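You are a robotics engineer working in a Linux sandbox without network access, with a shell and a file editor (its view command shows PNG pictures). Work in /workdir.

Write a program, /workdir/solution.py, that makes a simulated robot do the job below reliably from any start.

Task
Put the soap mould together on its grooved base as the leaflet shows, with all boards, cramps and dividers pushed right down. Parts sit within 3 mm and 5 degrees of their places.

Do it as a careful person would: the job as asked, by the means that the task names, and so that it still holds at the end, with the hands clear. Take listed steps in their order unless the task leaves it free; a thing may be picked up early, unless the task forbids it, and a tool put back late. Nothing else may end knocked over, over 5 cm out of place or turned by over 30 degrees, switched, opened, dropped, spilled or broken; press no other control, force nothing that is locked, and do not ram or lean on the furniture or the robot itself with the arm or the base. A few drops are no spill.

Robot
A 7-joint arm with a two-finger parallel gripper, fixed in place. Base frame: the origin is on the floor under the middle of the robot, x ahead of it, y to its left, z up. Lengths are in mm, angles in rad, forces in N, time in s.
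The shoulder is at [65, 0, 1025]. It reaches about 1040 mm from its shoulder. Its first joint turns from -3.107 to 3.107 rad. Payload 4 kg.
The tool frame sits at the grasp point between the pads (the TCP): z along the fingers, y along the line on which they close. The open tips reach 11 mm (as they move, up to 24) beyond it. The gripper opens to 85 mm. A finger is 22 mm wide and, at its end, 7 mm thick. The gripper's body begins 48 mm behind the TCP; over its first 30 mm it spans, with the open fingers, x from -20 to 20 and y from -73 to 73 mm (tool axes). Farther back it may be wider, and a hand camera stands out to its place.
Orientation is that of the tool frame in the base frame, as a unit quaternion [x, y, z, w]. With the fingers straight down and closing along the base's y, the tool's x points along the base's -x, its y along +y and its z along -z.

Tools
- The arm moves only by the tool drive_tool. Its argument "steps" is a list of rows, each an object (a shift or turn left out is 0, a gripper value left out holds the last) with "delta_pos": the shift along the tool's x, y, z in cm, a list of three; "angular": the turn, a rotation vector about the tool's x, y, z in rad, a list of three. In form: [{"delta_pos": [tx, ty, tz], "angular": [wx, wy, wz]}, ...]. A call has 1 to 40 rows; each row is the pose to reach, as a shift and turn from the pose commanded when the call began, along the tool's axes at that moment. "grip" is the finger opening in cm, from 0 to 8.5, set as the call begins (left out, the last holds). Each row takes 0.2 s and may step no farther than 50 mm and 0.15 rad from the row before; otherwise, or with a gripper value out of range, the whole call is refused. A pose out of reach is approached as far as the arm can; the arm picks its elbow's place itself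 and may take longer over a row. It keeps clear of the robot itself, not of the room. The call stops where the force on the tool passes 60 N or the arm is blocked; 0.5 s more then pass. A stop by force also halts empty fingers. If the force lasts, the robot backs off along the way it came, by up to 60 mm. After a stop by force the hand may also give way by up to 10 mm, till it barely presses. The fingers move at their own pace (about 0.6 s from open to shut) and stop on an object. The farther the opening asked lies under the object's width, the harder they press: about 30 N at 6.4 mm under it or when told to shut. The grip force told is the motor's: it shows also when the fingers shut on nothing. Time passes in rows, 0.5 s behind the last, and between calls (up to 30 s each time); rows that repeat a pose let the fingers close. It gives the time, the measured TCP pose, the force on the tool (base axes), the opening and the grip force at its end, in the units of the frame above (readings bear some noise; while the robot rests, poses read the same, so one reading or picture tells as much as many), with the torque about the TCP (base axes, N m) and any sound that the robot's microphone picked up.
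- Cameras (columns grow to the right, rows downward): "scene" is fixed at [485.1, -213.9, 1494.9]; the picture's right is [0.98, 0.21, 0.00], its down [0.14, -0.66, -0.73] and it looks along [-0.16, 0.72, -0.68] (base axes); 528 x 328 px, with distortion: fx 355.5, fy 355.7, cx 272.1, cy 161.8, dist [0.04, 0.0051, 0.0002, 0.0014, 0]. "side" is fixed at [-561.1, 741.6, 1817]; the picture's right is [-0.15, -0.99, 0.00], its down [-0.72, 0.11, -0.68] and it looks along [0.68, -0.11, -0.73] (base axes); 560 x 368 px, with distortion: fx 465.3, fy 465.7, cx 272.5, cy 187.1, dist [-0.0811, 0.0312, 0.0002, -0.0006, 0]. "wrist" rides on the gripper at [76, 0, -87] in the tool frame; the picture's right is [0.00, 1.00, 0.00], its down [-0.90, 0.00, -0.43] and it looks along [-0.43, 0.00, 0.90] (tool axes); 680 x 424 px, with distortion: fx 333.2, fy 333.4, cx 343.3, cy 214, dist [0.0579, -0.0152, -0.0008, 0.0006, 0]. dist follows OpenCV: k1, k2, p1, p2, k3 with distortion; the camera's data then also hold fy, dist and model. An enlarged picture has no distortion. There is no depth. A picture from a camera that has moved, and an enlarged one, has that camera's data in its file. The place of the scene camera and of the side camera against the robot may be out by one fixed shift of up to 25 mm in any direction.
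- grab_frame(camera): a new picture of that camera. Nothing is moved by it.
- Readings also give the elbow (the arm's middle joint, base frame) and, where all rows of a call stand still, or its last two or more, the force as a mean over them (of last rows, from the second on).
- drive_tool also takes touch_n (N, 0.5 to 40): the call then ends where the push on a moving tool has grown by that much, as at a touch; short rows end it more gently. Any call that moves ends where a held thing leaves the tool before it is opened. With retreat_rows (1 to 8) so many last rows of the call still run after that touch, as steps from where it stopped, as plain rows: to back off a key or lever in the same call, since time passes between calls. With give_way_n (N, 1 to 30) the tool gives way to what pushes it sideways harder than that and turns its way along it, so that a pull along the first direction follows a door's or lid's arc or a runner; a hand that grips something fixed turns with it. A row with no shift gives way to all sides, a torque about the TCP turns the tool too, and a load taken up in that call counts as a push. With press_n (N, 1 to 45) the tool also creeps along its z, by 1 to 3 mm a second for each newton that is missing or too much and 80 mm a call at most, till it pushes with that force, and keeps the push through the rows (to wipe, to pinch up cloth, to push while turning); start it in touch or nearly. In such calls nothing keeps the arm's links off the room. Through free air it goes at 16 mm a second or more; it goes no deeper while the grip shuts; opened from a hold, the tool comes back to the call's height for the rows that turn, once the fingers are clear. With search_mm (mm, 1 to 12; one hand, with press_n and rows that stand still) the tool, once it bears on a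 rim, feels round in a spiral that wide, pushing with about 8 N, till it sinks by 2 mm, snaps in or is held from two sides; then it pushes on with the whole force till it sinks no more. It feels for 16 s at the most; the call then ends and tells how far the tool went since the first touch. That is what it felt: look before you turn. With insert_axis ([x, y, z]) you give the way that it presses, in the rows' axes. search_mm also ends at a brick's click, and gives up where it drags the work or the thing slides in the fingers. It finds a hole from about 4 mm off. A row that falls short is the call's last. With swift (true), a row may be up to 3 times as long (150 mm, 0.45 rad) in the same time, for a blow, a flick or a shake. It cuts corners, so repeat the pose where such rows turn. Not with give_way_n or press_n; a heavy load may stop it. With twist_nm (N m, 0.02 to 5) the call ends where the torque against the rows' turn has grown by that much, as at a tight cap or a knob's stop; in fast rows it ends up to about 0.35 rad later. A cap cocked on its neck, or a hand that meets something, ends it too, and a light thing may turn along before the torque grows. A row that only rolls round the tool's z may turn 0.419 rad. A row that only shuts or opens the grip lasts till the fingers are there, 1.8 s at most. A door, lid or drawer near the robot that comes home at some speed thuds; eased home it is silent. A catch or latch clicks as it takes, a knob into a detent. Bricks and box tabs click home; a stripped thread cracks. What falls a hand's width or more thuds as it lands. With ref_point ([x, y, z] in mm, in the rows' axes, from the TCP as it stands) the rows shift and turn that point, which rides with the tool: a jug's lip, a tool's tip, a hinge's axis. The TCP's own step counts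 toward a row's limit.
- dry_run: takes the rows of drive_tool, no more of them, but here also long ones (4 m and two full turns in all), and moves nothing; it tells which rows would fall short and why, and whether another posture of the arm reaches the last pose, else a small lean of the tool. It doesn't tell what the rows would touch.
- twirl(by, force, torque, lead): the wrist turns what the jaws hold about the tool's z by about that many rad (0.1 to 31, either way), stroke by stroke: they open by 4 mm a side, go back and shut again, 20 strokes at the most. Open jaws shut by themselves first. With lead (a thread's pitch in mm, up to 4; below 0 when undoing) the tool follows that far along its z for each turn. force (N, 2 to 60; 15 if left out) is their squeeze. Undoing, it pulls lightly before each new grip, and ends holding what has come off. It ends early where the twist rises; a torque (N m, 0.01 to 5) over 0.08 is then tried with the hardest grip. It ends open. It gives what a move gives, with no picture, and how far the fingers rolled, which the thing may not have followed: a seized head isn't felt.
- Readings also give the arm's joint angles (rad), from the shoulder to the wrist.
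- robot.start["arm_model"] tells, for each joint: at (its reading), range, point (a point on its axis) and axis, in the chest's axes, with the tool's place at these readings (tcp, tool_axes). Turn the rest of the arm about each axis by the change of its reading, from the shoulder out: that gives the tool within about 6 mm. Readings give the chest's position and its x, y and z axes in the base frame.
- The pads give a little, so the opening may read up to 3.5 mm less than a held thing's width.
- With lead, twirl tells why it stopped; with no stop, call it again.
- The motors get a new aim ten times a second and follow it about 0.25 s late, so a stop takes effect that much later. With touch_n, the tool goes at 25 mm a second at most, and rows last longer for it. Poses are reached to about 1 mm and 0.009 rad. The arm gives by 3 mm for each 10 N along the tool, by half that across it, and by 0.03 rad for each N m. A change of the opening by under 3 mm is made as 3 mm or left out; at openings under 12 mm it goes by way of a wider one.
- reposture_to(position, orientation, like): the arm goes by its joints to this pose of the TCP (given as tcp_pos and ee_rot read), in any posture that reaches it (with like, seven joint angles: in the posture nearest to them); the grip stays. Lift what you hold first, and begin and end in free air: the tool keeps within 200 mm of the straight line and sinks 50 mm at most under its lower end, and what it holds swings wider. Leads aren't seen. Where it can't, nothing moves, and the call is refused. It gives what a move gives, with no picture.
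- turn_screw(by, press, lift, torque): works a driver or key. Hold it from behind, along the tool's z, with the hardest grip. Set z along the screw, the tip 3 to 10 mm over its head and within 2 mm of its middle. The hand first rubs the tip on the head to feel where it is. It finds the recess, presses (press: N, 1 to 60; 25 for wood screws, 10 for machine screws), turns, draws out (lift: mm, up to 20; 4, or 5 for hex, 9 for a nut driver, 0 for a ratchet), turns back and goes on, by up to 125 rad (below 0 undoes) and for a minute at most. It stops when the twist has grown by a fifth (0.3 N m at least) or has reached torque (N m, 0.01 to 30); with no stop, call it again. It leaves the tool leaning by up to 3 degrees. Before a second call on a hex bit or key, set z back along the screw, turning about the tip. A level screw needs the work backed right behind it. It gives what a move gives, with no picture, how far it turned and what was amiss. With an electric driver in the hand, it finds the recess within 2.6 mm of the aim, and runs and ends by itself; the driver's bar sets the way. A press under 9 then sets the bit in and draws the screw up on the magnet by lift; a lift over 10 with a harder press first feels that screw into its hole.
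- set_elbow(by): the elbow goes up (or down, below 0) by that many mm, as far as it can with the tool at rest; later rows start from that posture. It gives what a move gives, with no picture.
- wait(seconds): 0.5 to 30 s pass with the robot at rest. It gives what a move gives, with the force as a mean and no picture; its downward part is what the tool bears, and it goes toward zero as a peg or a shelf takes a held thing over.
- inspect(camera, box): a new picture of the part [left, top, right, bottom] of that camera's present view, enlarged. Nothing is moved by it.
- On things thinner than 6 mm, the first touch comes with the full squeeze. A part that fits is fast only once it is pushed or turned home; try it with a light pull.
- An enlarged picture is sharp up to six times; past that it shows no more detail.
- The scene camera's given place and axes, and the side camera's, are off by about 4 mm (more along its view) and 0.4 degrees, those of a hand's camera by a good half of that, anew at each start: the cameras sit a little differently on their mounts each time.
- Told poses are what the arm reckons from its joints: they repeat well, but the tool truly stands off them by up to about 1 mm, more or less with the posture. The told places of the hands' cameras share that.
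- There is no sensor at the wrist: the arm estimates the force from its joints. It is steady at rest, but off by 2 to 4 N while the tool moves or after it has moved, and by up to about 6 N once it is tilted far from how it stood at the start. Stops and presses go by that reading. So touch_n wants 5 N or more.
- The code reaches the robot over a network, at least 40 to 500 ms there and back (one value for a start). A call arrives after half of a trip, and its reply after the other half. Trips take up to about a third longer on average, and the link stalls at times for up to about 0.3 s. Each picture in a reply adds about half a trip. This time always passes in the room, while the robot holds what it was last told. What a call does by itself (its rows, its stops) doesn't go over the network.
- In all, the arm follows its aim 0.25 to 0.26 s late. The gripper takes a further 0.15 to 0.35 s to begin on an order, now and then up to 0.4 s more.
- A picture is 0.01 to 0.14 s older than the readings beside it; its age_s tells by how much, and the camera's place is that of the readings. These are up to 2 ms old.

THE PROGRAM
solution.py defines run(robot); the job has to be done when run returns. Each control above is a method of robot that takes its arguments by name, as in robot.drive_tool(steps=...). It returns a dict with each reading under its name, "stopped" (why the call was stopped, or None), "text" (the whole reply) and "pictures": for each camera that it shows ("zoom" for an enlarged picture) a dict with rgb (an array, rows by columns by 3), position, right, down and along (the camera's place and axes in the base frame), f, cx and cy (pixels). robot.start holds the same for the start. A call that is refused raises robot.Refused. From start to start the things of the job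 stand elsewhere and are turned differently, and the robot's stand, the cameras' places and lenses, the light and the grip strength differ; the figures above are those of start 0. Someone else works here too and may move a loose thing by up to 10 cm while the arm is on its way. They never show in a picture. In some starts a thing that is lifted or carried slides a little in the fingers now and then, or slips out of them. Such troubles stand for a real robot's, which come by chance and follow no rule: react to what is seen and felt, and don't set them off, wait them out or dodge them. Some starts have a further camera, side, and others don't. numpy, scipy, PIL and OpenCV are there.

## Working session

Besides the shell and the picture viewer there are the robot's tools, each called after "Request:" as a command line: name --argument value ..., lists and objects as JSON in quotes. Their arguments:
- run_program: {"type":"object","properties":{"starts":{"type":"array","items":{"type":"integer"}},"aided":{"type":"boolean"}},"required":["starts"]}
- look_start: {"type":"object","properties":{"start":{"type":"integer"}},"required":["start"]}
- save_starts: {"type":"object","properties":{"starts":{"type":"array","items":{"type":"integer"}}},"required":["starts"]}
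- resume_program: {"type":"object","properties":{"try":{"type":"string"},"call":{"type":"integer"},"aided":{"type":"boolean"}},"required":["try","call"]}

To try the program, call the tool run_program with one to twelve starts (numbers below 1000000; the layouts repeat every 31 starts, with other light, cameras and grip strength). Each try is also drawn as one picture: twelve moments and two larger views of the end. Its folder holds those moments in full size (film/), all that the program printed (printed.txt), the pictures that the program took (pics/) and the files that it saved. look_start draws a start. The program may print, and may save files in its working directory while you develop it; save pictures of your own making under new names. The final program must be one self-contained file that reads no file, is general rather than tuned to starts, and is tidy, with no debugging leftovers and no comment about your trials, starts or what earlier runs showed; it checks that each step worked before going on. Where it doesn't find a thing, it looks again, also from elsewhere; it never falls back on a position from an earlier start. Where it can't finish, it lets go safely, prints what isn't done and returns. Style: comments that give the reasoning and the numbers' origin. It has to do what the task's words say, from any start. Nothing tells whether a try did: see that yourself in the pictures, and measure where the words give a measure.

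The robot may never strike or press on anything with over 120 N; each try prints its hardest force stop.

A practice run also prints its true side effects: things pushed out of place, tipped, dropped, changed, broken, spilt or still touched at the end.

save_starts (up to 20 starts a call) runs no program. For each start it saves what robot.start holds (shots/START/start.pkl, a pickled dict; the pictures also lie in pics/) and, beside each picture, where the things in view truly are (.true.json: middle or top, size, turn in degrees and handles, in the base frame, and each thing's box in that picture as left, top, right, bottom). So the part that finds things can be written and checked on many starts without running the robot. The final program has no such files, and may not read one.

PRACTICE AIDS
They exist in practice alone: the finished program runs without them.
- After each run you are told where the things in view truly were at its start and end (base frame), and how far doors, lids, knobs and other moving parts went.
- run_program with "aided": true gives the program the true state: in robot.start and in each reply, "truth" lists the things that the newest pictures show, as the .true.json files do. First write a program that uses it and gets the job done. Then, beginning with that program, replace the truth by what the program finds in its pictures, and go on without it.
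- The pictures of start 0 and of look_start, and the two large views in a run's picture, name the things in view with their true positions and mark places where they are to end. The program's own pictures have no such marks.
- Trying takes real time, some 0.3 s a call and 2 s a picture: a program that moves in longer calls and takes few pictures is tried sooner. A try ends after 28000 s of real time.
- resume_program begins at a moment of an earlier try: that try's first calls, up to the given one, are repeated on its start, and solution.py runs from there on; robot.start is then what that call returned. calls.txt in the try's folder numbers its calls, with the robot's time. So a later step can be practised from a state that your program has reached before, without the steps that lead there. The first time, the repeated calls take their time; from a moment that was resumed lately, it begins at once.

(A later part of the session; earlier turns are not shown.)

View /workdir/tmp/a.png

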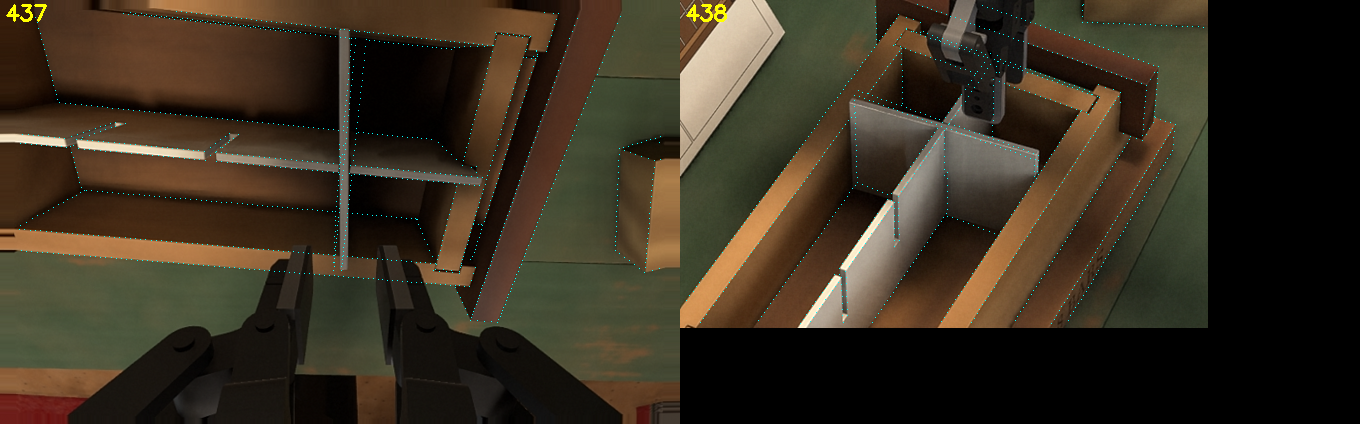

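```bash
cd /workdir && wc -l src/*.py && cat src/0_head.py src/a_poses.py src/b_shapes.py
```

```text
    10 src/0_head.py
    60 src/a_poses.py
   127 src/b_shapes.py
   339 src/c_fit.py
   209 src/d_find.py
   181 src/e_arm.py
   457 src/f_bench.py
   351 src/g_plan.py
   355 src/h_job.py
  2089 total
"""Puts the soap mould together on its grooved base, in the leaflet's order: the two long sides,
the two ends, the two cramps, the long divider and the three short ones.

The kit's shapes are known, and every place comes from fitting their edges to pictures. The hand's
camera surveys the bench. Each part is then taken by its top, measured as it sits between the
fingers, lined up against its neighbours as they really sit, lowered in short strokes, and pressed
till it is seen to be right down. Whatever goes otherwise raises Trouble: the hand is freed, the
bench is surveyed anew, a part that has fallen is set up again, and the job goes on from there.
"""

import contextlib
import copy
import functools
import itertools

import cv2
import numpy as np
from scipy import ndimage
from scipy.spatial import cKDTree
from scipy.spatial.transform import Rotation


# ---------------------------------------------------------------------------------------------
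# Poses: 4 x 4 matrices, in mm and rad
# ---------------------------------------------------------------------------------------------

def pose(axes, place):
    out = np.eye(4)
    out[:3, :3], out[:3, 3] = axes, place
    return out


def shift(x=0.0, y=0.0, z=0.0):
    return pose(np.eye(3), (x, y, z))


def turn(x=0.0, y=0.0, z=0.0):
    return pose(cv2.Rodrigues(np.array([x, y, z], float))[0], 0.0)


def offset(six):
    """The pose for a shift and a rotation vector; `difference` is its inverse."""
    return shift(*six[:3]) @ turn(*six[3:])


def inverse(a):
    return pose(a[:3, :3].T, -a[:3, :3].T @ a[:3, 3])


def difference(a, b):
    """Shift and rotation vector that lead from pose a to pose b, in a's axes."""
    step = inverse(a) @ b
    return np.r_[step[:3, 3], Rotation.from_matrix(step[:3, :3]).as_rotvec()]


def carry(a, points):
    return np.asarray(points) @ a[:3, :3].T + a[:3, 3]


def heading(a):
    return np.arctan2(a[1, 0], a[0, 0])


def wrap(angle):
    return (angle + np.pi) % (2 * np.pi) - np.pi


HALF_TURN = turn(z=np.pi)


# ---------------------------------------------------------------------------------------------
# The kit
# ---------------------------------------------------------------------------------------------

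ALL = (-999.0, 999.0)


def around(middle, width):
    return middle - width / 2, middle + width / 2


class Shape:
    """A block with square cuts, each given by its ranges in x, y and z.

    The origin is the middle of the underside; x runs along the block, y across it and z up.
    A board that is grooved on one face has that face toward +y.
    """

    def __init__(self, name, size, cuts=(), one_sided=False):
        self.name, self.one_sided = name, one_sided
        self.core = self        # the block, from the top down, that fingers can hold
        self.length, self.width, self.height = size
        limits = [around(0, self.length), around(0, self.width), (0, self.height)]
        planes = [np.unique(np.clip([limits[a]] + [cut[a] for cut in cuts], *limits[a]))
                  for a in range(3)]
        middles = [(p[1:] + p[:-1]) / 2 for p in planes]
        solid = np.ones([len(m) for m in middles], bool)
        for cut in cuts:
            solid[np.ix_(*[(m > low) & (m < high) for m, (low, high) in zip(middles, cut)])] = False
        self.corners = np.array(list(itertools.product(*limits)))
        self.middle = self.corners.mean(0)
        self.feet = np.outer((1, -1), (self.length / 2, 0, 0))
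        self.edges = np.array(list(self._creases(planes, solid)))
        self.boxes = np.array(list(self._boxes(planes, solid)))
        self.outline = np.concatenate([np.linspace(a, b, 2 + int(np.linalg.norm(b - a) / 4))
                                       for a, b in self.edges])

    def landmarks(self):
        """A few points on the longer edges, with the edges' directions and the outer faces that
        they lie in, and a few points inside the shape."""
        points, along = [], []
        for first, last in self.edges[np.ptp(self.edges, axis=1).max(1) > 30]:
            count = int(np.ceil(np.sqrt(np.linalg.norm(last - first) / 6)))
            points += list(np.linspace(first, last, 2 * count + 1)[1::2])
            along += [last - first] * count
        points = np.array(points)
        outward = np.isclose(points, self.corners[-1]) * 1.0 - np.isclose(points, self.corners[0])
        inside = self.middle + lattice(x=(0.42, 0.21), z=(0.3, 0.3))[:, :3] * (self.length, 0, self.height)
        return points, np.array(along), outward, inside[[clearance(self, np.eye(4), [p]) <= 0 for p in inside]]

    @staticmethod
    def _creases(planes, solid):
        """A line of the grid is an edge where one or three of the four cells round it are solid."""
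        for a, b, c in ((0, 1, 2), (1, 2, 0), (2, 0, 1)):
            cells = np.pad(solid, 1).transpose(a, b, c)
            for j, k in itertools.product(range(len(planes[b])), range(len(planes[c]))):
                creased = cells[:, j:j + 2, k:k + 2].sum((1, 2)) % 2
                for run in np.flatnonzero(np.diff(creased)).reshape(-1, 2):
                    edge = np.empty((2, 3))
                    edge[:, a], edge[:, b], edge[:, c] = planes[a][run], planes[b][j], planes[c][k]
                    yield edge

    @staticmethod
    def _boxes(planes, solid):
        """A few boxes, each as large as it can be, that fill the shape."""
        solid = np.pad(solid, 1)
        left = solid.copy()
        while left.any():
            box = np.argwhere(left)[0] + [[0], [1]]
            for step in np.eye(6, dtype=int).reshape(6, 2, 3) * [[-1], [1]]:
                while solid[tuple(map(slice, *box + step))].all():
                    box += step
            left[tuple(map(slice, *box))] = False
            yield [[planes[a][corner[a] - 1] for a in range(3)] for corner in box]


# The kit's sizes, as measured in enlarged pictures. Every joint has about 1 mm of play.
SIDE_Y = 62.0           # the base's grooves, from its middle line
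GROOVE_FLOOR = 15.0     # their floor, over the base's underside
END_X = 122.5           # the sides' upright grooves, from their middle
CRAMP_X = 147.0         # the sides' notches
NOTCH_FLOOR = 54.0      # their floor, over the side's underside
CRAMP_LEG = 24.0        # how far a cramp's legs reach under its bar
CRAMP_SPAN = 139.0      # the room between them
SLOT_X = (-59.0, 0.0, 59.0)               # the long divider's slots
SLOT_DEPTH = 35.0
RACK_X = (-67.5, -22.5, 22.5, 67.5)       # the holder's slots
RACK_FLOOR = 8.0

BASE = Shape("base", (360, 176, 22),
             [(around(0, 327.4), around(s * SIDE_Y, 15), (GROOVE_FLOOR, 99)) for s in (-1, 1)])
SIDE = Shape("long side", (326, 14, 62),
             [(around(s * END_X, 15), (2, 99), ALL) for s in (-1, 1)]
             + [(around(s * CRAMP_X, 17), ALL, (NOTCH_FLOOR, 99)) for s in (-1, 1)], one_sided=True)
END = Shape("short end", (119, 14, 55), [(around(0, 5), (0, 99), ALL)], one_sided=True)
CRAMP = Shape("cramp", (169, 16, 44), [(around(0, CRAMP_SPAN), ALL, (-9, CRAMP_LEG))])
LONG = Shape("long divider", (243, 4, 70), [(around(x, 5), ALL, (SLOT_DEPTH - 0.5, 99)) for x in SLOT_X])
SHORT = Shape("short divider", (109, 4, 70), [(around(0, 5), ALL, (-9, SLOT_DEPTH + 0.5))])
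HOLDER = Shape("holder", (180, 90, 30), [(around(x, 5), ALL, (RACK_FLOOR, 99)) for x in RACK_X])
CRAMP.core = Shape("bar of a cramp", (CRAMP.length, CRAMP.width, CRAMP.height - CRAMP_LEG))
DIVIDERS = (LONG, SHORT)
TIGHT = (CRAMP, LONG, SHORT)    # these drag in their joints with 5 to 20 N, both in and out

LIMB = Shape("upper arm or forearm", (100, 100, 460))
PAD = Shape("finger pad", (22, 6.5, 37.5))
TIP_RADIUS = 4.0        # the corners of its tip are rounded, so the edges across them aren't there
PAD.edges = PAD.edges[(PAD.edges[:, 0, 2] == 0) | (PAD.edges[:, 0, 1] == PAD.edges[:, 1, 1])]


class Hand:
    """The gripper at some opening, as boxes in the tool frame."""

    def __init__(self, opening):
        pad = opening / 2
        # The tips swing on an arc, from 11 mm beyond the TCP when open to 24 mm when shut.
        self.tip = 24 - 13 * (opening / 85) ** 3
        finger = np.array([[(-11, pad, self.tip - 40), (11, pad + 8, self.tip)],
                           [(-11, pad, self.tip - 50), (11, pad + 15, self.tip - 17)],
                           [(-14, pad, self.tip - 60), (14, pad + 26, self.tip - 38)],
                           [(-20, pad, -90), (20, min(pad + 38, 73), self.tip - 48)],
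                           [(-20, pad, -90), (20, min(pad + 55, 73), self.tip - 66)]])
        other = np.sort(finger * [1, -1, 1], axis=1)
        body, camera = [(-40, -45, -310), (40, 45, -70)], [(35, -48, -173), (101, 48, -100)]
        self.boxes = np.array([*finger, *other, body, camera])
```

```bash
cd /workdir && cat src/f_bench.py
```

```text
# ---------------------------------------------------------------------------------------------
# The bench: what stands where
# ---------------------------------------------------------------------------------------------

# Expected errors, per axis in mm and rad.
POSTURE = spread(0.5, 0.0015)                       # of a told pose of the hand
STANDING = (5, 5, 0.1, 1e-3, 1e-3, 0.03)            # of a part on the bench, in a survey
CLOSE_UP = (1, 1, 0.02, 1e-4, 1e-4, 0.008)          # of the same, from look to look
FALLEN = spread(1.5, 0.02)                          # of a part that may lie in any way
SEATED = (0.3, 0.3, 0.1, 0.004, 0.001, 0.003)       # of a part in the mould, from look to look
PROUD = (0.3, 0.3, 1.5, 0.004, 0.012, 0.003)        # of the same, if it may not be right down
HELD = (0.5, 0.4, 0.4, 0.002, 0.012, 0.004)         # of a part between the pads
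SEEN = 0.5              # a part in its place has a support of 0.6 to 0.9, a wrong place under 0.45
LOOK_DOWN = 0.445       # the pitch of the hand at which its camera looks straight down


def leans(part):
    """The steps by which a fallen part may tip about its foot once it is let go."""
    steps = lattice(roll=(0.07, 0.035), pitch=(0.07, 0.035))
    steps[:, :3] = np.cross(steps[:, 3:], (0, 0, np.ptp(part.corners[:, 2]) / 2))
    return steps


class Bench:
    def __init__(self, arm, seats):
        self.arm, self.seats = arm, seats
        pictures = arm.robot.start["pictures"]
        self.hand = Link(arm.pose)
        self.mount = Link(inverse(arm.pose) @ camera_pose(pictures["wrist"]), spread(2.5, 0.005))
        # The fixed camera is aimed at the work, which lies about a hand's length under the shoulder.
        scene = camera_pose(pictures["scene"])
        ahead = (arm.shoulder[2] - 250 - scene[2, 3]) / scene[2, 2]
        self.bearing = arm.polar(shift(*carry(scene, (0, 0, ahead))) @ DOWN)[0]
        self.top = self.scene = self.base = self.holder = self.held = self.ground = None
        self.loose, self.fallen = [], set()
        self.span = 0.0         # the held part's width between the pads
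        self.failed = []        # poses of the tool at which a grasp came to nothing
        self.surveys = itertools.count()

    @property
    def seated(self):
        return [seat.part for seat in self.seats if seat.part]

    @property
    def missing(self):
        """The shapes of the kit whose place isn't known."""
        shapes = [seat.shape for seat in self.seats if not seat.part]
        for part in self.loose:
            shapes.remove(part.shape)
        return shapes

    @property
    def level(self):
        return self.top.value[2, 3]

    @property
    def mould(self):
        return [self.base] + self.seated

    @property
    def highest(self):
        return max(body.corners[:, 2].max() for body in self.but(self.held))

    @property
    def clear_height(self):
        """How high over the shoulder the empty hand passes all known things."""
        return self.highest + 70 - self.arm.shoulder[2] if self.base else 0

    def but(self, *bodies):
        """All known bodies but these."""
        known = self.mould + self.loose + [self.holder, self.held]
        return [body for body in known if body and body not in bodies]

    def settle(self, seat, part):
        """Takes a part to be right down in a seat, wherever it has wandered within its play."""
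        wandered = difference(self.base.pose @ seat.place, part.pose) * (1, 1, 0, 0, 0, 1)
        part.attach(self.base.links, seat.place @ offset(wandered), SEATED)
        seat.part, self.loose = part, [other for other in self.loose if other is not part]

    def lay(self, part, place):
        """Takes a part to lie anyhow at a place. Its link's axes are the bench's own."""
        part.attach([self.top], inverse(self.top.value) @ place, FALLEN, pose(place[:3, :3].T, part.shape.middle))
        self.fallen.add(part)
        return part

    def take(self, part, grasp):
        """Takes a part to be held. The pads square it up crosswise, and leave it as it is between them."""
        planned = inverse(grasp.tool) @ grasp.pivot
        within = difference(planned, inverse(self.arm.pose) @ part.pose @ grasp.pivot) * (1, 0, 1, 0, 1, 0)
        part.attach([self.hand], planned @ offset(within) @ inverse(grasp.pivot), HELD, grasp.pivot)
        self.loose.remove(part)
        self.held, self.span = part, grasp.width

    def open_seats(self, shape):
        return [seat for seat in self.seats if seat.shape is shape and not seat.part]

    def seat_under(self, part):
        """The open seat that a part has already entered, if any."""
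        return next((seat for seat in self.open_seats(part.shape) if seat.takes(self.base, part)), None)

    def over_bench(self, points):
        return not self.ground or self.ground.inland(points) > 5

    def on_base(self, part):
        points = carry(part.pose, part.shape.outline) * (1, 1, 0) + (0, 0, self.level + 8)
        return clearance(BASE, self.base.pose, points) < -3

    def next_parts(self, shape):
        """The loose parts to go on with, for seats of this shape. Any that has fallen onto the base
        or against something comes first, from the top down; one that lies flat can wait for room."""
        parts = [part for part in self.loose if part.shape is shape]
        urgent = [part for part in self.fallen.intersection(self.loose)
                  if (part in parts or self.on_base(part) and not self.seat_under(part))
                  and part.corners[:, 2].max() > self.level + part.shape.width + 4]
        if urgent:
            return [max(urgent, key=lambda part: (not self.seat_under(part), part.corners[:, 2].mean()))]
        return [part for part in parts if part.upright] or parts

    def straddled(self, part):
        """Whether the open fingers stand on both sides of a part."""
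        return clearance(part.shape, part.pose, [carry(self.arm.pose, (0, 0, Hand(self.arm.opening).tip - 2))]) < 3

    def tool_for(self, place):
        """The tool's pose that brings the held part to a place."""
        return place @ inverse(chained(self.held.links[1:])[-1])

    def look(self):
        picture = self.arm.robot.grab_frame(camera="wrist")["pictures"]["wrist"]
        # The camera's told place is finer than the reading of the tool's pose.
        self.hand.value = self.arm.pose = camera_pose(picture) @ inverse(self.mount.expected)
        return View(picture, [Link(self.arm.pose, POSTURE), self.mount], [self.arm.hand])

    def enlarge(self, whole, points, times):
        """The part of a view round these points, enlarged by so many times at the most."""
        pixels = whole.project(points)[0]
        share = np.clip((np.ptp(pixels, axis=0) / whole.size).max(), 1 / times, 1)
        half = (whole.size * share / 2).astype(int)
        middle = np.clip((pixels.min(0) + pixels.max(0)) // 2, half, whole.size - half).astype(int)
        camera, screens = ("scene", self.arm.limbs) if whole is self.scene else ("wrist", [self.arm.hand])
        reply = self.arm.robot.inspect(camera=camera, box=np.r_[middle - half, middle + half].tolist())
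        picture = reply["pictures"]["zoom"]
        aside = Link(inverse(camera_pose(whole.picture)) @ camera_pose(picture))
        return View(picture, whole.links + [aside], screens)

    # -- Surveys ------------------------------------------------------------------------------

    def view_from(self, bearing, distance, height, yaw=0.0, pitch=LOOK_DOWN):
        """A view from so far round from the shoulder, so far out and at least so high over it."""
        arm = self.arm
        z = arm.shoulder[2] + max(height, self.clear_height)
        with contextlib.suppress(OutOfReach):       # a view from near there does as well
            if arm.pose[2, 3] < z - 50:
                arm.swing(shift(z=z - 30 - arm.pose[2, 3]) @ arm.pose)
            arm.untwist()
            arm.swing(arm.from_polar(bearing, distance, z, yaw, 0, pitch), opening=None if self.scene else 85)
        return self.look()

    def look_round(self, *bodies):
        """Enlarged views of some bodies from their left and right, and by the fixed camera."""
        corners = np.concatenate([body.corners for body in bodies])
        bearing, distance = self.arm.polar(shift(*corners.mean(0)) @ DOWN)[:2]
        frame = corners + 25 * np.sign(corners - corners.mean(0))
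        views = [self.enlarge(self.view_from(bearing + aside / distance, distance - 90, -50), frame, 3)
                 for aside in (130, -130)]
        return views + [self.enlarge(self.scene, frame, 6)]

    def survey(self):
        """Finds the base and the parts. A view covers about 600 by 300 mm, so two arcs
        of them cover the arm's reach. If something is missing, more views are taken, and a
        fainter match will do."""
        height = max(50, self.clear_height)
        stops = [(b, 420, height) for b in (0.75, 0.25, -0.25, -0.75)]
        stops += [(b, 650, height) for b in (-0.75, -0.25, 0.25, 0.75)]
        if not self.scene:
            # Views with the hand turned far both ways tell how the camera truly sits on it.
            stops += [(0.25, 600, 15, 1.3, 0.2), (-0.25, 600, 15, -1.3, 0.2)]
        more = [(b, 780, height) for b in (0.55, 1.0)] + [(b, 560, height) for b in (1.1, 0.5, 0, -0.5, -1.1)]
        more += [(b, 420, height, 0, 0.1) for b in (-0.7, 0, 0.7)]      # back toward the robot
        views, middle = [], self.bearing + 0.2 * np.sin(2.4 * next(self.surveys))      # each time from elsewhere
        for round_, least in ((stops, SEEN + 0.1), (more, SEEN + 0.05)):
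            views += [self.view_from(middle + bearing, *rest) for bearing, *rest in round_]
            if self.find_base(views):
                self.find_parts(views, least)
                if not self.missing:
                    break
        if not self.base or support(views, [self.base], self.but(self.base))[0] < SEEN:
            raise Trouble("the base is not to be seen")
        self.bearing = self.arm.polar(self.base.pose @ DOWN)[0]
        if not self.scene:
            self.ground = Ground(views, self.level, self.but())
            self.top.expect(self.top.value, spread(0.7, 0.002))
            self.place_scene_camera()
        self.loose = [part for part in self.loose if part not in self.fallen or self.examine(part)]

    def place_scene_camera(self):
        """The fixed camera may be 30 mm off its told place; the known things tell where it is."""
        picture = self.arm.robot.grab_frame(camera="scene")["pictures"]["scene"]
        link = Link(inverse(self.top.value) @ camera_pose(picture), spread(15, 0.007))
        self.scene, bodies = View(picture, [self.top, link], self.arm.limbs), self.but()
        steps = lattice(x=(42, 1.5), y=(42, 1.5), z=(30, 10))
        link.value = link.value @ offset(search([self.scene], bodies, link, steps)[0])
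        fit([self.scene], bodies, [link], reach=4)
        views = [self.enlarge(self.scene, np.concatenate([body.corners for body in some]), 6)
                 for some in (bodies, [self.base])]
        fit(views, bodies, [link], reach=2)

    def adjust(self, views, bodies, reach):
        """Fits the bodies, and with them the errors in the told poses of the views."""
        links = [body.link for body in bodies] + [view.links[0] for view in views]
        fit(views, bodies, links, self.but(*bodies), reach)

    def calibrate(self, views, bodies, reach):
        """The same, and the bench's height and the camera's place on the hand as well. The
        finger pads, which the camera sees, tie it to the tool."""
        fingers = Link(np.eye(4), spread(0.3, 0.002))
        pads = [Body(PAD, [fingers, Link(shift(0, sign * (self.arm.opening + PAD.width) / 2,
                                               Hand(self.arm.opening).tip - PAD.height))])
                for sign in (-1, 1)]
        own = [View(view.picture, [self.mount]) for view in views[::4]]
        links = [body.link for body in bodies] + [view.links[0] for view in views]
        fit(own, pads, [self.mount], reach=3)
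        fit(views + own, bodies + pads, links + [self.top, self.mount, fingers], reach=reach)

    def find_base(self, views):
        if self.base:
            self.adjust(views, self.mould, 3)
            if support(views, [self.base], self.seated)[0] > SEEN:
                return True
        # The bench's height is unknown at first: the one at which the views agree is taken.
        levels = [self.level] if self.base else self.arm.shoulder[2] - np.arange(230, 340, 8)
        faces = [face for z in levels for face in top_faces(views, BASE.length, BASE.width, z + BASE.height)]
        for _, face in sorted(faces, key=lambda face: -face[0])[:4]:
            place = face @ shift(z=-BASE.height)
            if self.base:
                if abs(wrap(heading(place) - heading(self.base.pose))) > np.pi / 2:
                    place = place @ HALF_TURN
                self.base.link.expect(inverse(self.top.value) @ place, STANDING)
                base = self.base
                self.adjust(views, [base], 4)
            else:
                self.top = Link(shift(*place[:3, 3]), (0.01, 0.01, 10, 1e-3, 1e-3, 1e-5))
                base = self.stand(BASE, place)
                self.calibrate(views, [base], 6)
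            if support(views, [base], self.seated)[0] > SEEN:
                self.base = base
                return True
        return False

    def stand(self, shape, place):
        return Body(shape, [self.top, Link(inverse(self.top.value) @ place, STANDING)])

    def find_parts(self, views, least):
        """First the parts that clearly stand, the long ones before the short ones that would also
        match a stretch of them. Then those that lie as they did, and the rest among the edges left over."""
        lain, self.loose = self.fallen.intersection(self.loose), []
        for shape in sorted(set(self.missing), key=lambda shape: -shape.length):
            self.accept(views, self.standing(views, shape), SEEN + 0.15)
        self.find_holder(views)
        (self.adjust if self.scene else self.calibrate)(views, self.but(), 2)
        self.accept(views, [part for part in lain if self.refit(views, part, leans(part))], SEEN + 0.1)
        for shape in self.missing:
            self.find_stray(views, shape, least)
        for seat in self.seats:
            if seat.part and support(views, [seat.part], self.but(seat.part))[0] < SEEN:
                part, seat.part = seat.part, None
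                if not self.find_stray(views, seat.shape, SEEN + 0.1):      # it is only hidden, then
                    seat.part = part

    def standing(self, views, shape):
        """Guesses at a part that stands on the bench or, if it is a divider, in the holder."""
        white = shape in DIVIDERS
        z = self.level + shape.height + RACK_FLOOR * white
        for face in top_faces(views, shape.length, shape.width, z, white, 8):
            body = self.stand(shape, face[1] @ shift(z=-shape.height))
            link, others = body.link, self.but()
            fit(views, [body], [link], others, 3)
            # Only its few short edges tell where a board is lengthwise, and the fit may miss them.
            link.value = link.value @ offset(search(views, [body], link, lattice(x=(8, 0.25)), others)[0])
            if shape.one_sided:
                face_grooves(views, body)
            yield body

    def entered(self, views, shape):
        """Guesses at a part that stands on its way into an open seat."""
        for seat in self.open_seats(shape):
            half = (seat.gates[0] - seat.floor) / 2
            body = self.lay(Body(shape, [self.top]), self.base.pose @ seat.place @ shift(z=half))
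            step = search(views, [body], body.link, lattice(z=(half + 1, 0.5)), self.but())[0]
            body.link.expect(body.link.value @ offset(step), FALLEN)
            self.refit(views, body, leans(body)[::2])
            yield body

    def lying(self, views, shape):
        """Guesses at a part that lies anyhow, on the bench or on other things. None has fallen before
        the first survey, and what wasn't bare bench then is no part: the leaflet has drawings of them."""
        if not self.ground:
            return
        others, places = self.but(), []

        def rests(place, mm):
            points = carry(place, shape.outline)
            gaps = [points[:, 2].min() - self.level] + [clearance(body.shape, body.pose, points) for body in others]
            return abs(min(gaps)) < mm and self.over_bench(carry(place, [shape.middle]))

        for place in leaning_places(views, shape, self.level, self.over_bench):
            apart = [np.linalg.norm(carry(place - other, shape.middle)) for other in places]
            if len(places) < 8 and min(apart, default=99) > 4 and rests(place, 10):
                places.append(place)
        for place in (*places, *flat_places(views, shape, self.level)):
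            body = self.lay(Body(shape, [self.top]), place)
            fit(views, [body], [body.link], others, 3)
            if rests(body.pose, 4):
                yield body

    def accept(self, views, guesses, least):
        """Takes the best guesses for missing parts, and tells whether there were any."""
        count = len(self.loose)
        rated = [(*support(views, [body], self.but(), 0.5), body) for body in guesses]
        for shown, amount, body in sorted(rated, key=lambda entry: (0.45 - entry[0]) * entry[1]):
            if (body.shape in self.missing and shown > least and amount > 12
                    and not any(body.overlaps(other) for other in self.but())):
                self.loose.append(body)
        return len(self.loose) > count

    def find_stray(self, views, shape, least):
        if shape not in self.missing:
            return False
        views = [view.without(self.but()) for view in views]
        standing = list(self.standing(views, shape))
        faint = [body for body in standing if self.over_bench(body.pose[None, :3, 3])]
        return (self.accept(views, standing, SEEN + 0.15)
                or self.accept(views, [*faint, *self.entered(views, shape), *self.lying(views, shape)], least))

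    def find_holder(self, views):
        """The holder is where it was, or stands across the dividers with each of them in a slot."""
        places = [body.pose @ turn(z=np.pi / 2) @ shift(x, 0, -RACK_FLOOR)
                  for body in self.loose if body.shape in DIVIDERS for x in RACK_X]
        guesses = [self.stand(HOLDER, place) for place in places[:len(RACK_X)]] + [self.holder] * bool(self.holder)
        others = self.but(self.holder)
        for guess in guesses:
            fit(views, [guess], [guess.link], others, 3)
        self.holder = max(guesses, key=lambda guess: support(views, [guess], others)[0], default=None)

    def refit(self, views, body, steps):
        """Fits a body anew after each of these steps of its link, and keeps the best outcome if that
        shows in the views. Long edges leave a board free to roll, so one fit may well go astray."""
        link, others, rated = body.link, self.but(body), []
        last, error = link.value, link.spread
        for step in steps:
            link.expect(last @ offset(step), spread(8, 0.1))
            for reach in (7, 1.5):
                fit(views, [body], [link], others, reach)
            shown, amount = support(views, [body], others, 0.6)
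            rated.append(((shown - SEEN) * amount, link.value))
        score, best = max(rated, key=lambda entry: entry[0])
        link.expect(best if score > 2 else last, error)
        return score > 2

    def examine(self, part):
        """Measures a fallen part in enlarged views from both sides. Only these show by its grooves
        and slots which way round it lies; an end board is alike both ways up."""
        views = self.look_round(part)
        part.attach([], part.pose, FALLEN, shift(*part.shape.middle))
        flips = np.pi * np.eye(4, 6, 3)
        rounds = flips, lattice(y=(6, 6), roll=(0.4, 0.2)), lattice(x=(30, 10)), flips
        found = [self.refit(views, part, steps) for steps in rounds]
        if part.shape is END and part.pose[2, 2] < 0:
            part.link.value = part.link.value @ turn(y=np.pi)
        self.lay(part, part.pose)
        return any(found)

    # -- Close looks --------------------------------------------------------------------------

    def look_at(self, *bodies):
        """The hand's camera lies in a held part's plane, and tells best where it is crosswise. The
        fixed camera sees it from aside, with its height and pitch."""
        wrist = self.look()
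        corners = np.concatenate([body.corners for body in bodies])
        return [wrist, self.enlarge(self.scene, corners + 12 * np.sign(corners - corners.mean(0)), 6)]

    def track(self, views, bodies, *lattices, beside=(), least=SEEN):
        """Fits bodies where they were last known, and tells whether they are there; those `beside` them
        are fitted along as a reference. The first body carries the rest. It is moved by a step of each
        lattice only if that matches the pictures clearly better."""
        fitted = [*bodies, *beside]
        first, links, others = bodies[0].link, [body.link for body in fitted], self.but(*bodies)
        if bodies[0] is not self.held:      # the bench seems to move as the error of the told pose changes
            links.append(self.top)

        def state():
            return first.expected, [link.value for link in links]

        def restore(expected, values):
            first.expected = expected
            for link, value in zip(links, values):
                link.value = value

        def settle():
            fit(views, fitted, links, self.but(*fitted), 1.0)
            shown, amount = support(views, bodies, others)
            return shown * (amount > 3), state()

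        before, guess = state(), first.value
        shown, best = settle()
        for steps in lattices:
            restore(*before)
            first.value = guess
            step, gain = search(views, bodies, first, steps, others)
            if gain > 2:
                guess = guess @ offset(step)
        if guess is not before[1][0]:
            first.expect(guess, first.spread)
            moved = settle()
            if moved[0] > shown + 0.03:
                shown, best = moved
        restore(*(best if shown > least else before))
        return shown > least

    def see_part(self, part):
        views = self.look_at(part) if part in self.fallen else [self.look()]
        part.link.spread = np.array(FALLEN if part in self.fallen else CLOSE_UP)
        if not (self.track(views, [part], lattice(x=(5, 0.5), y=(4, 0.5), yaw=(0.015, 0.005)))
                or part in self.fallen and self.refit(views, part, leans(part))):
            raise Trouble(f"the {part.shape.name} is no longer where it was")

    def see_mould(self, views):
        self.base.link.expect(self.base.link.value, CLOSE_UP)
        for seat in self.seats:
            if seat.part:
                self.settle(seat, seat.part)
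        steps = lattice(x=(4, 0.5), y=(4, 0.5), yaw=(0.012, 0.004))
        # All but the base and the sides may be riding up with a divider that is being lifted.
        if not (self.track(views, self.mould, steps) or self.track(views, self.mould[:3], steps)):
            raise Trouble("the base is no longer where it was")

    def see_seated(self, views, seat):
        """How far each end of the part in a seat stands proud. In its neighbours' shade it shows more faintly."""
        part, angles = seat.part, np.divide((15, 1), seat.shape.length)
        part.link.spread = np.array(PROUD)
        steps = lattice(z=(7, 0.5), pitch=angles, yaw=angles if seat.shape is SHORT else (0, 1)) + (0, 0, 5, 0, 0, 0)
        beside = [body for body in self.mould if body is not part]
        if not self.track(views, [part], steps, beside=beside, least=SEEN - 0.1):
            raise Trouble(f"the {part.shape.name} is not in its place")
        return carry(inverse(self.base.pose) @ part.pose, part.shape.feet)[:, 2] - seat.floor

    def see_held(self, views):
        """A part may slide and turn between the pads: its long edges tell how far down and round,
        and then its ends how far along."""
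        # The opening reads up to 3.5 mm under the part's width; any other means it has flipped over or is lost.
        if self.arm.empty or abs(self.arm.opening - self.span) > 5:
            raise Trouble(f"the {self.held.shape.name} is not rightly in the fingers")
        steps = lattice(z=(25, 0.5), pitch=(0.2, 0.005)), lattice(x=(20, 0.25), z=(1.5, 0.5), pitch=(0.015, 0.005))
        if not (self.track(views, [self.held], *steps)
                or self.refit(views, self.held, lattice(z=(8, 8), pitch=(1.3, 0.065)))):
            raise Trouble(f"the {self.held.shape.name} has shifted in the fingers")
```

```bash
cd /workdir && cat src/h_job.py | head -330
```

```text
# ---------------------------------------------------------------------------------------------
# The job
# ---------------------------------------------------------------------------------------------

HEADROOM = 40.0     # mm between what travels and what stands; a held part may sag by 25 of them
HOVER = 3.0         # mm; a part's foot over a gate while it is lined up
GENTLE = 6.0        # N; the lightest touch that stands out from the error in the arm's force
TOUCH = 10.0        # N; one that is well over that error
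PUSH = 25.0         # N; the most that one stroke may add
PRESS = 45.0        # N; the stiffest fits need that much
ATTEMPTS = 15       # fresh starts after trouble: more than one for each of the ten parts
RIGHT_DOWN = 1.8    # mm; the task allows 3, and heights are seen to about 1


class Fitting:
    """Brings the held part down into its seat, by sight and by touch.

    The joints have 1 mm of play, and their eased edges take a part from about 1.3 mm off. A
    corner that catches turns the part between the pads before the arm feels it, so the part
    passes each gate in a short stroke with a look behind it.
    """

    def __init__(self, bench, seat, grasp):
        self.bench, self.arm, self.part, self.seat = bench, bench.arm, bench.held, seat
        self.roll = grasp.roll_at(self.arm, seat.aim(bench.base, seat.gates[0] + 8))
        self.bias = np.eye(4)

    def see(self):
        views = self.bench.look_at(self.part)
        self.bench.see_held(views)
        self.bench.see_mould(views)

    def aim(self, z):
        """The part's pose with its foot at height z. A cramp's legs would wedge in the notches,
        so they go over the sides 4 mm beside them."""
        aside = 4 * (self.seat.shape is CRAMP and z > self.seat.gates[1] + 8)
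        return self.seat.aim(self.bench.base, z) @ self.bias @ shift(y=aside) @ turn(x=self.roll)

    def heights(self):
        return carry(inverse(self.bench.base.pose) @ self.part.pose, self.part.shape.feet)[:, 2]

    def line_up(self, z):
        """Each move ends up to a millimetre off at the corners, so it takes turns of moving and
        looking till one falls well. The drag of a joint bends the arm aside by a millimetre more,
        so a part that drags is lined up with the push kept on."""
        feet, trim, limit = self.part.shape.feet, np.zeros(6), np.array(spread(1.0, 0.006))
        bend = self.arm.aim @ inverse(self.arm.pose) if self.arm.lag > 1.5 else np.eye(4)
        for turns in range(10):
            miss = inverse(self.aim(z)) @ self.part.pose
            if (abs(carry(miss, feet) - feet) < np.multiply((0.35, 0.4, 1.2), 1 + 0.13 * turns)).all():
                return
            if turns:
                trim = np.clip(trim + 0.6 * difference(miss, np.eye(4)) * (1, 1, 1, 0, 1, 1), -limit, limit)
            # Rocking the part a little about its foot makes the arm's steps fall differently.
            rock = turn(x=0.006 * np.sin(2.4 * turns))
            self.arm.straight(bend @ self.bench.tool_for(self.aim(z) @ offset(trim) @ rock), 12)
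            if turns % 5 == 0:
                self.see()
            else:
                self.bench.look()

    def stroke(self, z):
        """Straight down, just as the part is lined up."""
        self.arm.straight(shift(z=z - self.heights().mean()) @ self.arm.aim, 4, PUSH)

    def sink(self, z, lag=np.inf):
        """Tells whether the part got down to height z. One that drags is held up by a share of
        each stroke, and so gets more of them, as long as it stays level and within that lag."""
        for _ in range(4 if self.part.shape in DIVIDERS else 1):
            self.stroke(z)
            self.see()
            if self.heights().max() < z + 2.5 or np.ptp(self.heights()) > 3.5 or self.arm.lag > lag:
                break
        return self.heights().max() < z + 4

    def pass_gate(self, gate):
        arm, through = self.arm, max(gate - 8, self.seat.release)
        z = back = gate + HOVER
        lag, inward = np.inf, 0.0
        if gate < self.seat.gates[0]:
            # The part drags by now. Lifted, it would take others along; pushed, it drifts off from the robot.
            if self.heights().mean() > z:
                self.sink(z)
            z, back, lag = self.heights().mean(), gate + 0.5, arm.lag
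            inward = -np.cos(heading(self.part.pose) - arm.polar(arm.pose)[0])
        self.bias = shift(0.25 * inward)
        for tries, across in enumerate((0, 0.8, -0.8, 0, 0), 1):
            self.line_up(z)
            self.bias = np.eye(4)
            if self.part.shape is CRAMP and gate < RIM:
                # It gets one try at the notches, as lifting it would pull the sides out of their grooves.
                return self.stroke(self.seat.release)
            tool = self.bench.tool_for(self.aim(through))
            if clearance(Hand(arm.opening), tool, obstacles(self.bench.mould, tool[:3, 3])) < -1.5:
                raise Trouble(f"the {self.part.shape.name} has slid too deep between the fingers")
            if self.sink(through, lag + 4 * tries):
                return
            # Lifting frees a corner that has caught. The next try keeps a little farther from it.
            self.bias = shift(0.6 * inward + np.clip(np.diff(self.heights())[0] / 4, -0.7, 0.7), across)
            arm.straight(shift(z=arm.lag + 2) @ arm.aim, 4)
            z = back
        raise Trouble(f"the {self.part.shape.name} doesn't go down")

    def insert(self):
        self.see()
        for gate in self.seat.gates:
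            if self.heights().max() > gate - 4:
                self.pass_gate(gate)
        if self.seat.release < self.seat.gates[-1] - 8:
            self.stroke(self.seat.release - 4)


class Job:
    def __init__(self, robot):
        self.arm = Arm(robot)
        self.steps = leaflet()
        self.bench = Bench(self.arm, sum(self.steps, []))
        self.grasp = None       # on a part that has been found to be held and may have been lifted
        self.trouble = None     # the latest

    def travel(self, goal, opening=None):
        """Draws the hand up slowly out of where it is, and goes over all things to the goal."""
        arm, bench = self.arm, self.bench
        lead = arm.line(shift(z=30) @ arm.aim, 10.5)
        stops = [lead[-1], goal]
        if max(stop[2, 2] for stop in stops) > -np.cos(0.7):
            # From one steep lean to another the wrist might flip, so the hand is righted in between.
            stops[1:1] = [arm.from_polar(*arm.polar(stop)[:4]) for stop in stops]
        points = carry(inverse(bench.hand.value), bench.held.corners) if bench.held else [(0, 0, Hand(0).tip)]
        hang = max(tool[2, 3] - carry(tool, points)[:, 2].min() for tool in arm.route(lead[-1], stops))
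        stops = [shift(z=max(bench.highest + HEADROOM + hang - stop[2, 3], 0)) @ stop for stop in stops]
        if bench.held:
            arm.swing(*stops, goal, lead=lead)
        else:
            arm.swing(stops[0], lead=lead)
            arm.untwist()
            arm.swing(*stops[1:], goal, opening=opening)

    def pick(self, part, grasp):
        arm, bench = self.arm, self.bench

        def tool(off):
            return grasp.drawn_out(part.pose, off) @ grasp.at_pick(arm, part.pose)[0]

        bench.failed.append(tool(0))
        if bench.straddled(part):
            arm.straight(tool(0), 4)
        else:
            self.travel(shift(z=50) @ tool(grasp.depth + 22), grasp.at_pick(arm, part.pose)[1])
            bench.see_part(part)
            arm.swing(tool(grasp.depth + 8))
            bench.see_part(part)
            if arm.straight(tool(0), 4, TOUCH) and difference(arm.pose, tool(0))[2] > 2 + 0.3 * grasp.depth:
                raise Trouble(f"the fingers met something beside the {part.shape.name}")
            bench.see_part(part)
        arm.set_opening(0)
        bench.take(part, grasp)
        bench.see_held(bench.look_at(part))
        bench.failed.pop()
        self.grasp = grasp

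    def let_go(self):
        """Opens the fingers on a part that rests on something, and tells where it does."""
        arm, bench = self.arm, self.bench
        arm.ease_off()
        bench.look()
        part, bench.held, self.grasp = bench.held, None, None
        bench.loose.append(bench.lay(part, part.pose))
        arm.set_opening(max(arm.opening, bench.span) + 1 + 2 * GAP)
        return part

    def draw_back(self):
        self.arm.straight(self.arm.aim @ shift(z=-45), 8)

    def set_down(self, place, anyhow=False):
        """Lowers the held part into a pose till it touches, and lets go."""
        arm, bench, part = self.arm, self.bench, self.bench.held
        over = shift(z=bench.level + OVERHEAD - carry(place, part.shape.corners)[:, 2].min()) @ place
        self.travel(bench.tool_for(over))
        for _ in range(2):
            with contextlib.suppress(*[Trouble] * anyhow):
                bench.see_held(bench.look_at(part))
                arm.straight(bench.tool_for(over), 12)
        if not (arm.straight(shift(z=8 - OVERHEAD) @ arm.aim, 5, TOUCH)
                or arm.straight(shift(z=-40) @ arm.aim, 1.5, GENTLE)):
            raise Trouble(f"the {part.shape.name} doesn't touch the bench")
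        if arm.empty:
            raise Trouble(f"the {part.shape.name} is not in the fingers")
        self.let_go()
        # A divider is too thin to stand alone, so the open fingers stay by it and change their hold there.
        if not (part.shape in DIVIDERS and part.upright):
            self.draw_back()

    def put(self, seat):
        arm, bench = self.arm, self.bench
        entered = seat.takes(bench.base, bench.held)
        fitting = Fitting(bench, seat, self.grasp)
        if not entered:
            self.travel(bench.tool_for(fitting.aim(seat.gates[0] + HEADROOM)))
        fitting.insert()
        part = self.let_go()
        if seat.release > seat.floor:
            self.press(seat, part)
        else:
            bench.settle(seat, part)
            arm.straight(shift(z=70) @ arm.aim, 12)

    def pointing(self, point, yaw):
        """The tool's pose with the tips of the shut fingers at a point."""
        tool = shift(*point) @ turn(z=yaw) @ DOWN @ shift(z=-Hand(0).tip)
        return self.arm.lean(tool, shift(*point) @ turn(z=self.arm.polar(tool)[0] + np.pi / 2))[1] @ tool

    def drag(self, part, way):
        """Sets the shut fingers on a lying part, over its middle so that it doesn't tip, and draws
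        it along: their rubber holds it better than the bench does."""
        arm = self.arm
        middle = carry(part.pose, (0, 0, part.shape.height - part.shape.core.height / 2))
        tool = self.pointing(middle + (0, 0, 45), arm.polar(shift(*middle) @ DOWN)[0])
        self.travel(tool, 0)
        if arm.straight(shift(z=-60) @ arm.aim, 2, GENTLE):
            arm.drive(arm.line(shift(*way) @ arm.aim, 8), press_n=TOUCH, insert_axis=(-arm.aim[2, :3]).tolist())
        self.draw_back()

    def press(self, seat, part, toward=0.0):
        """Pushes a part right down with the tips of the shut fingers, set aslant on its top at
        some share of the way from its middle toward its end."""
        arm, x = self.arm, toward * part.shape.length / 2
        if part.shape not in TIGHT:     # between the dividers, which stand 15 mm over a board
            x = np.copysign(30 if abs(x) < 65 else 100, x)
        over = carry(part.pose, (x, 0, part.shape.height + 12))
        self.bench.settle(seat, part)
        tool = self.pointing(over, heading(arm.pose) - 0.5 * np.sign(arm.joints[6]))
        if arm.pose[2, 3] < tool[2, 3]:
            arm.straight(shift(z=tool[2, 3] - arm.pose[2, 3]) @ arm.aim, 10)
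        arm.swing(tool, opening=0)
        way = over[2] - part.pose[2, 3] - part.shape.height
        arm.straight(shift(z=-way - GIVE * PRESS) @ arm.aim, 5, touch=40)
        arm.straight(shift(z=30) @ tool, 15)

    def square_up(self, seat):
        """Pinches the top of a short divider, midway between the long one and the nearer side,
        which swivels it square in its slot."""
        arm, bench = self.arm, self.bench

        def tool(z):
            place = seat.aim(bench.base, z)
            place = max(place, place @ HALF_TURN, key=lambda way: np.cos(heading(way) - bench.bearing))
            return self.pointing(carry(place, (-SHORT.length / 4, 0, 0)), heading(place))

        opening = 25        # enough for one that is turned by 10 degrees
        self.travel(tool(RIM + 30), opening)
        bench.see_mould(bench.look_at(seat.part))
        if not arm.straight(tool(RIM + 4), 4, TOUCH):
            arm.set_opening(0)
            arm.set_opening(opening)
        self.draw_back()

    def inspect(self, seats, look):
        """Sees that the parts in these seats are right down and square, and mends any that isn't."""
        bench = self.bench
        for tries in itertools.count():
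            views = look(*[seat.part for seat in seats])
            bench.see_mould(views)
            proud = {seat: bench.see_seated(views, seat) for seat in seats}
            amiss = [seat for seat in seats if proud[seat].max() > RIGHT_DOWN or seat.askew(bench.base)]
            if not amiss:
                return
            seat = max(amiss, key=lambda seat: proud[seat].max())
            ends = proud[seat]
            if tries == 3 + len(seats):
                break
            if ends.max() > RIGHT_DOWN:
                self.press(seat, seat.part, 0.7 * np.clip((ends[0] - ends[1]) / ends.max(), -1, 1))
            else:
                self.square_up(seat)
        if ends.max() > 5:      # the shallowest joint is 7 mm deep: the part rests beside it and has to be taken again
            bench.loose.append(bench.lay(seat.part, seat.part.pose))
            seat.part = None
        raise Trouble(f"the {seat.shape.name} doesn't stay in its place")

    def turn_up(self, part):
        """Brings a fallen part a step nearer to standing."""
        if plan := choose_turn(self.bench, part):
            self.pick(part, plan[0])
            self.set_down(plan[1])
        else:
            self.drag(part, choose_drag(self.bench, part))
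            self.bench.survey()

    def advance(self, seats):
        """Does the next thing toward filling these seats."""
        bench, shape = self.bench, seats[0].shape
        if not (parts := bench.next_parts(shape)):
            raise Trouble(f"a {shape.name} is not to be found")
        part, seat = parts[0], bench.seat_under(parts[0])
        if not (part.upright and part.shape is shape):
            return self.turn_up(part)
        if seat and carry(inverse(bench.base.pose) @ part.pose, shape.feet)[:, 2].max() < seat.gates[-1] - 2:
            self.press(seat, part)
        else:
            seat, part, grasp, seat.place = choose(bench, [seat] if seat else seats, parts)
            self.pick(part, grasp)
            self.put(seat)
        self.inspect([seat], bench.look_at)

    def assemble(self):
        self.bench.survey()
        for step in self.steps:
            for moves in itertools.count():
                if not (seats := self.bench.open_seats(step[0].shape)):
                    break
                if moves == 5 * len(step):      # enough for every part to be set up first
                    raise Trouble(f"a {step[0].shape.name} can't be set up")
                self.advance(seats)
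        self.inspect(self.bench.seats, self.bench.look_round)

    def free_hand(self):
        """Leaves a held part where it rests or sticks; one that hangs free is set down."""
        arm, bench = self.arm, self.bench
        arm.drive([arm.aim] * 3)        # fingers that have just lost a part need that long to shut
        if arm.empty:
            bench.held = self.grasp = None
        if bench.held:
            bench.look()
            if self.grasp and not bench.seat_under(bench.held):
                self.grasp.tool = bench.tool_for(np.eye(4))
                plan = choose_rest(bench, bench.held, [(0, self.grasp)], 3 * HOPELESS, on_end=HOPELESS)
                return self.set_down(plan[1] if plan else bench.held.pose, anyhow=True)
            self.let_go()
        self.draw_back()
```

```bash
cd /workdir && cat src/h_job.py | tail -n +331
```

```text
    def withdraw(self):
        self.arm.swing(shift(z=100) @ self.arm.pose)

    def succeeds(self, *actions):
        try:
            for action in actions:
                action()
        except (Trouble, self.arm.robot.Refused) as trouble:
            self.trouble = trouble
            return False
        return True

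    def work(self):
        """After any trouble the hand is freed, and the job is taken up from a fresh survey."""
        again = (self.succeeds(self.free_hand, self.assemble) for _ in range(ATTEMPTS))
        if not (self.succeeds(self.assemble) or any(again)):
            any(self.succeeds(self.free_hand) for _ in range(3))
            left = [seat.shape.name for seat in self.bench.seats if not seat.part]
            print(f"The mould is not finished: {self.trouble}. Parts not in place: {', '.join(left) or 'none'}.")
        self.succeeds(self.withdraw)


def run(robot):
    Job(robot).work()
```

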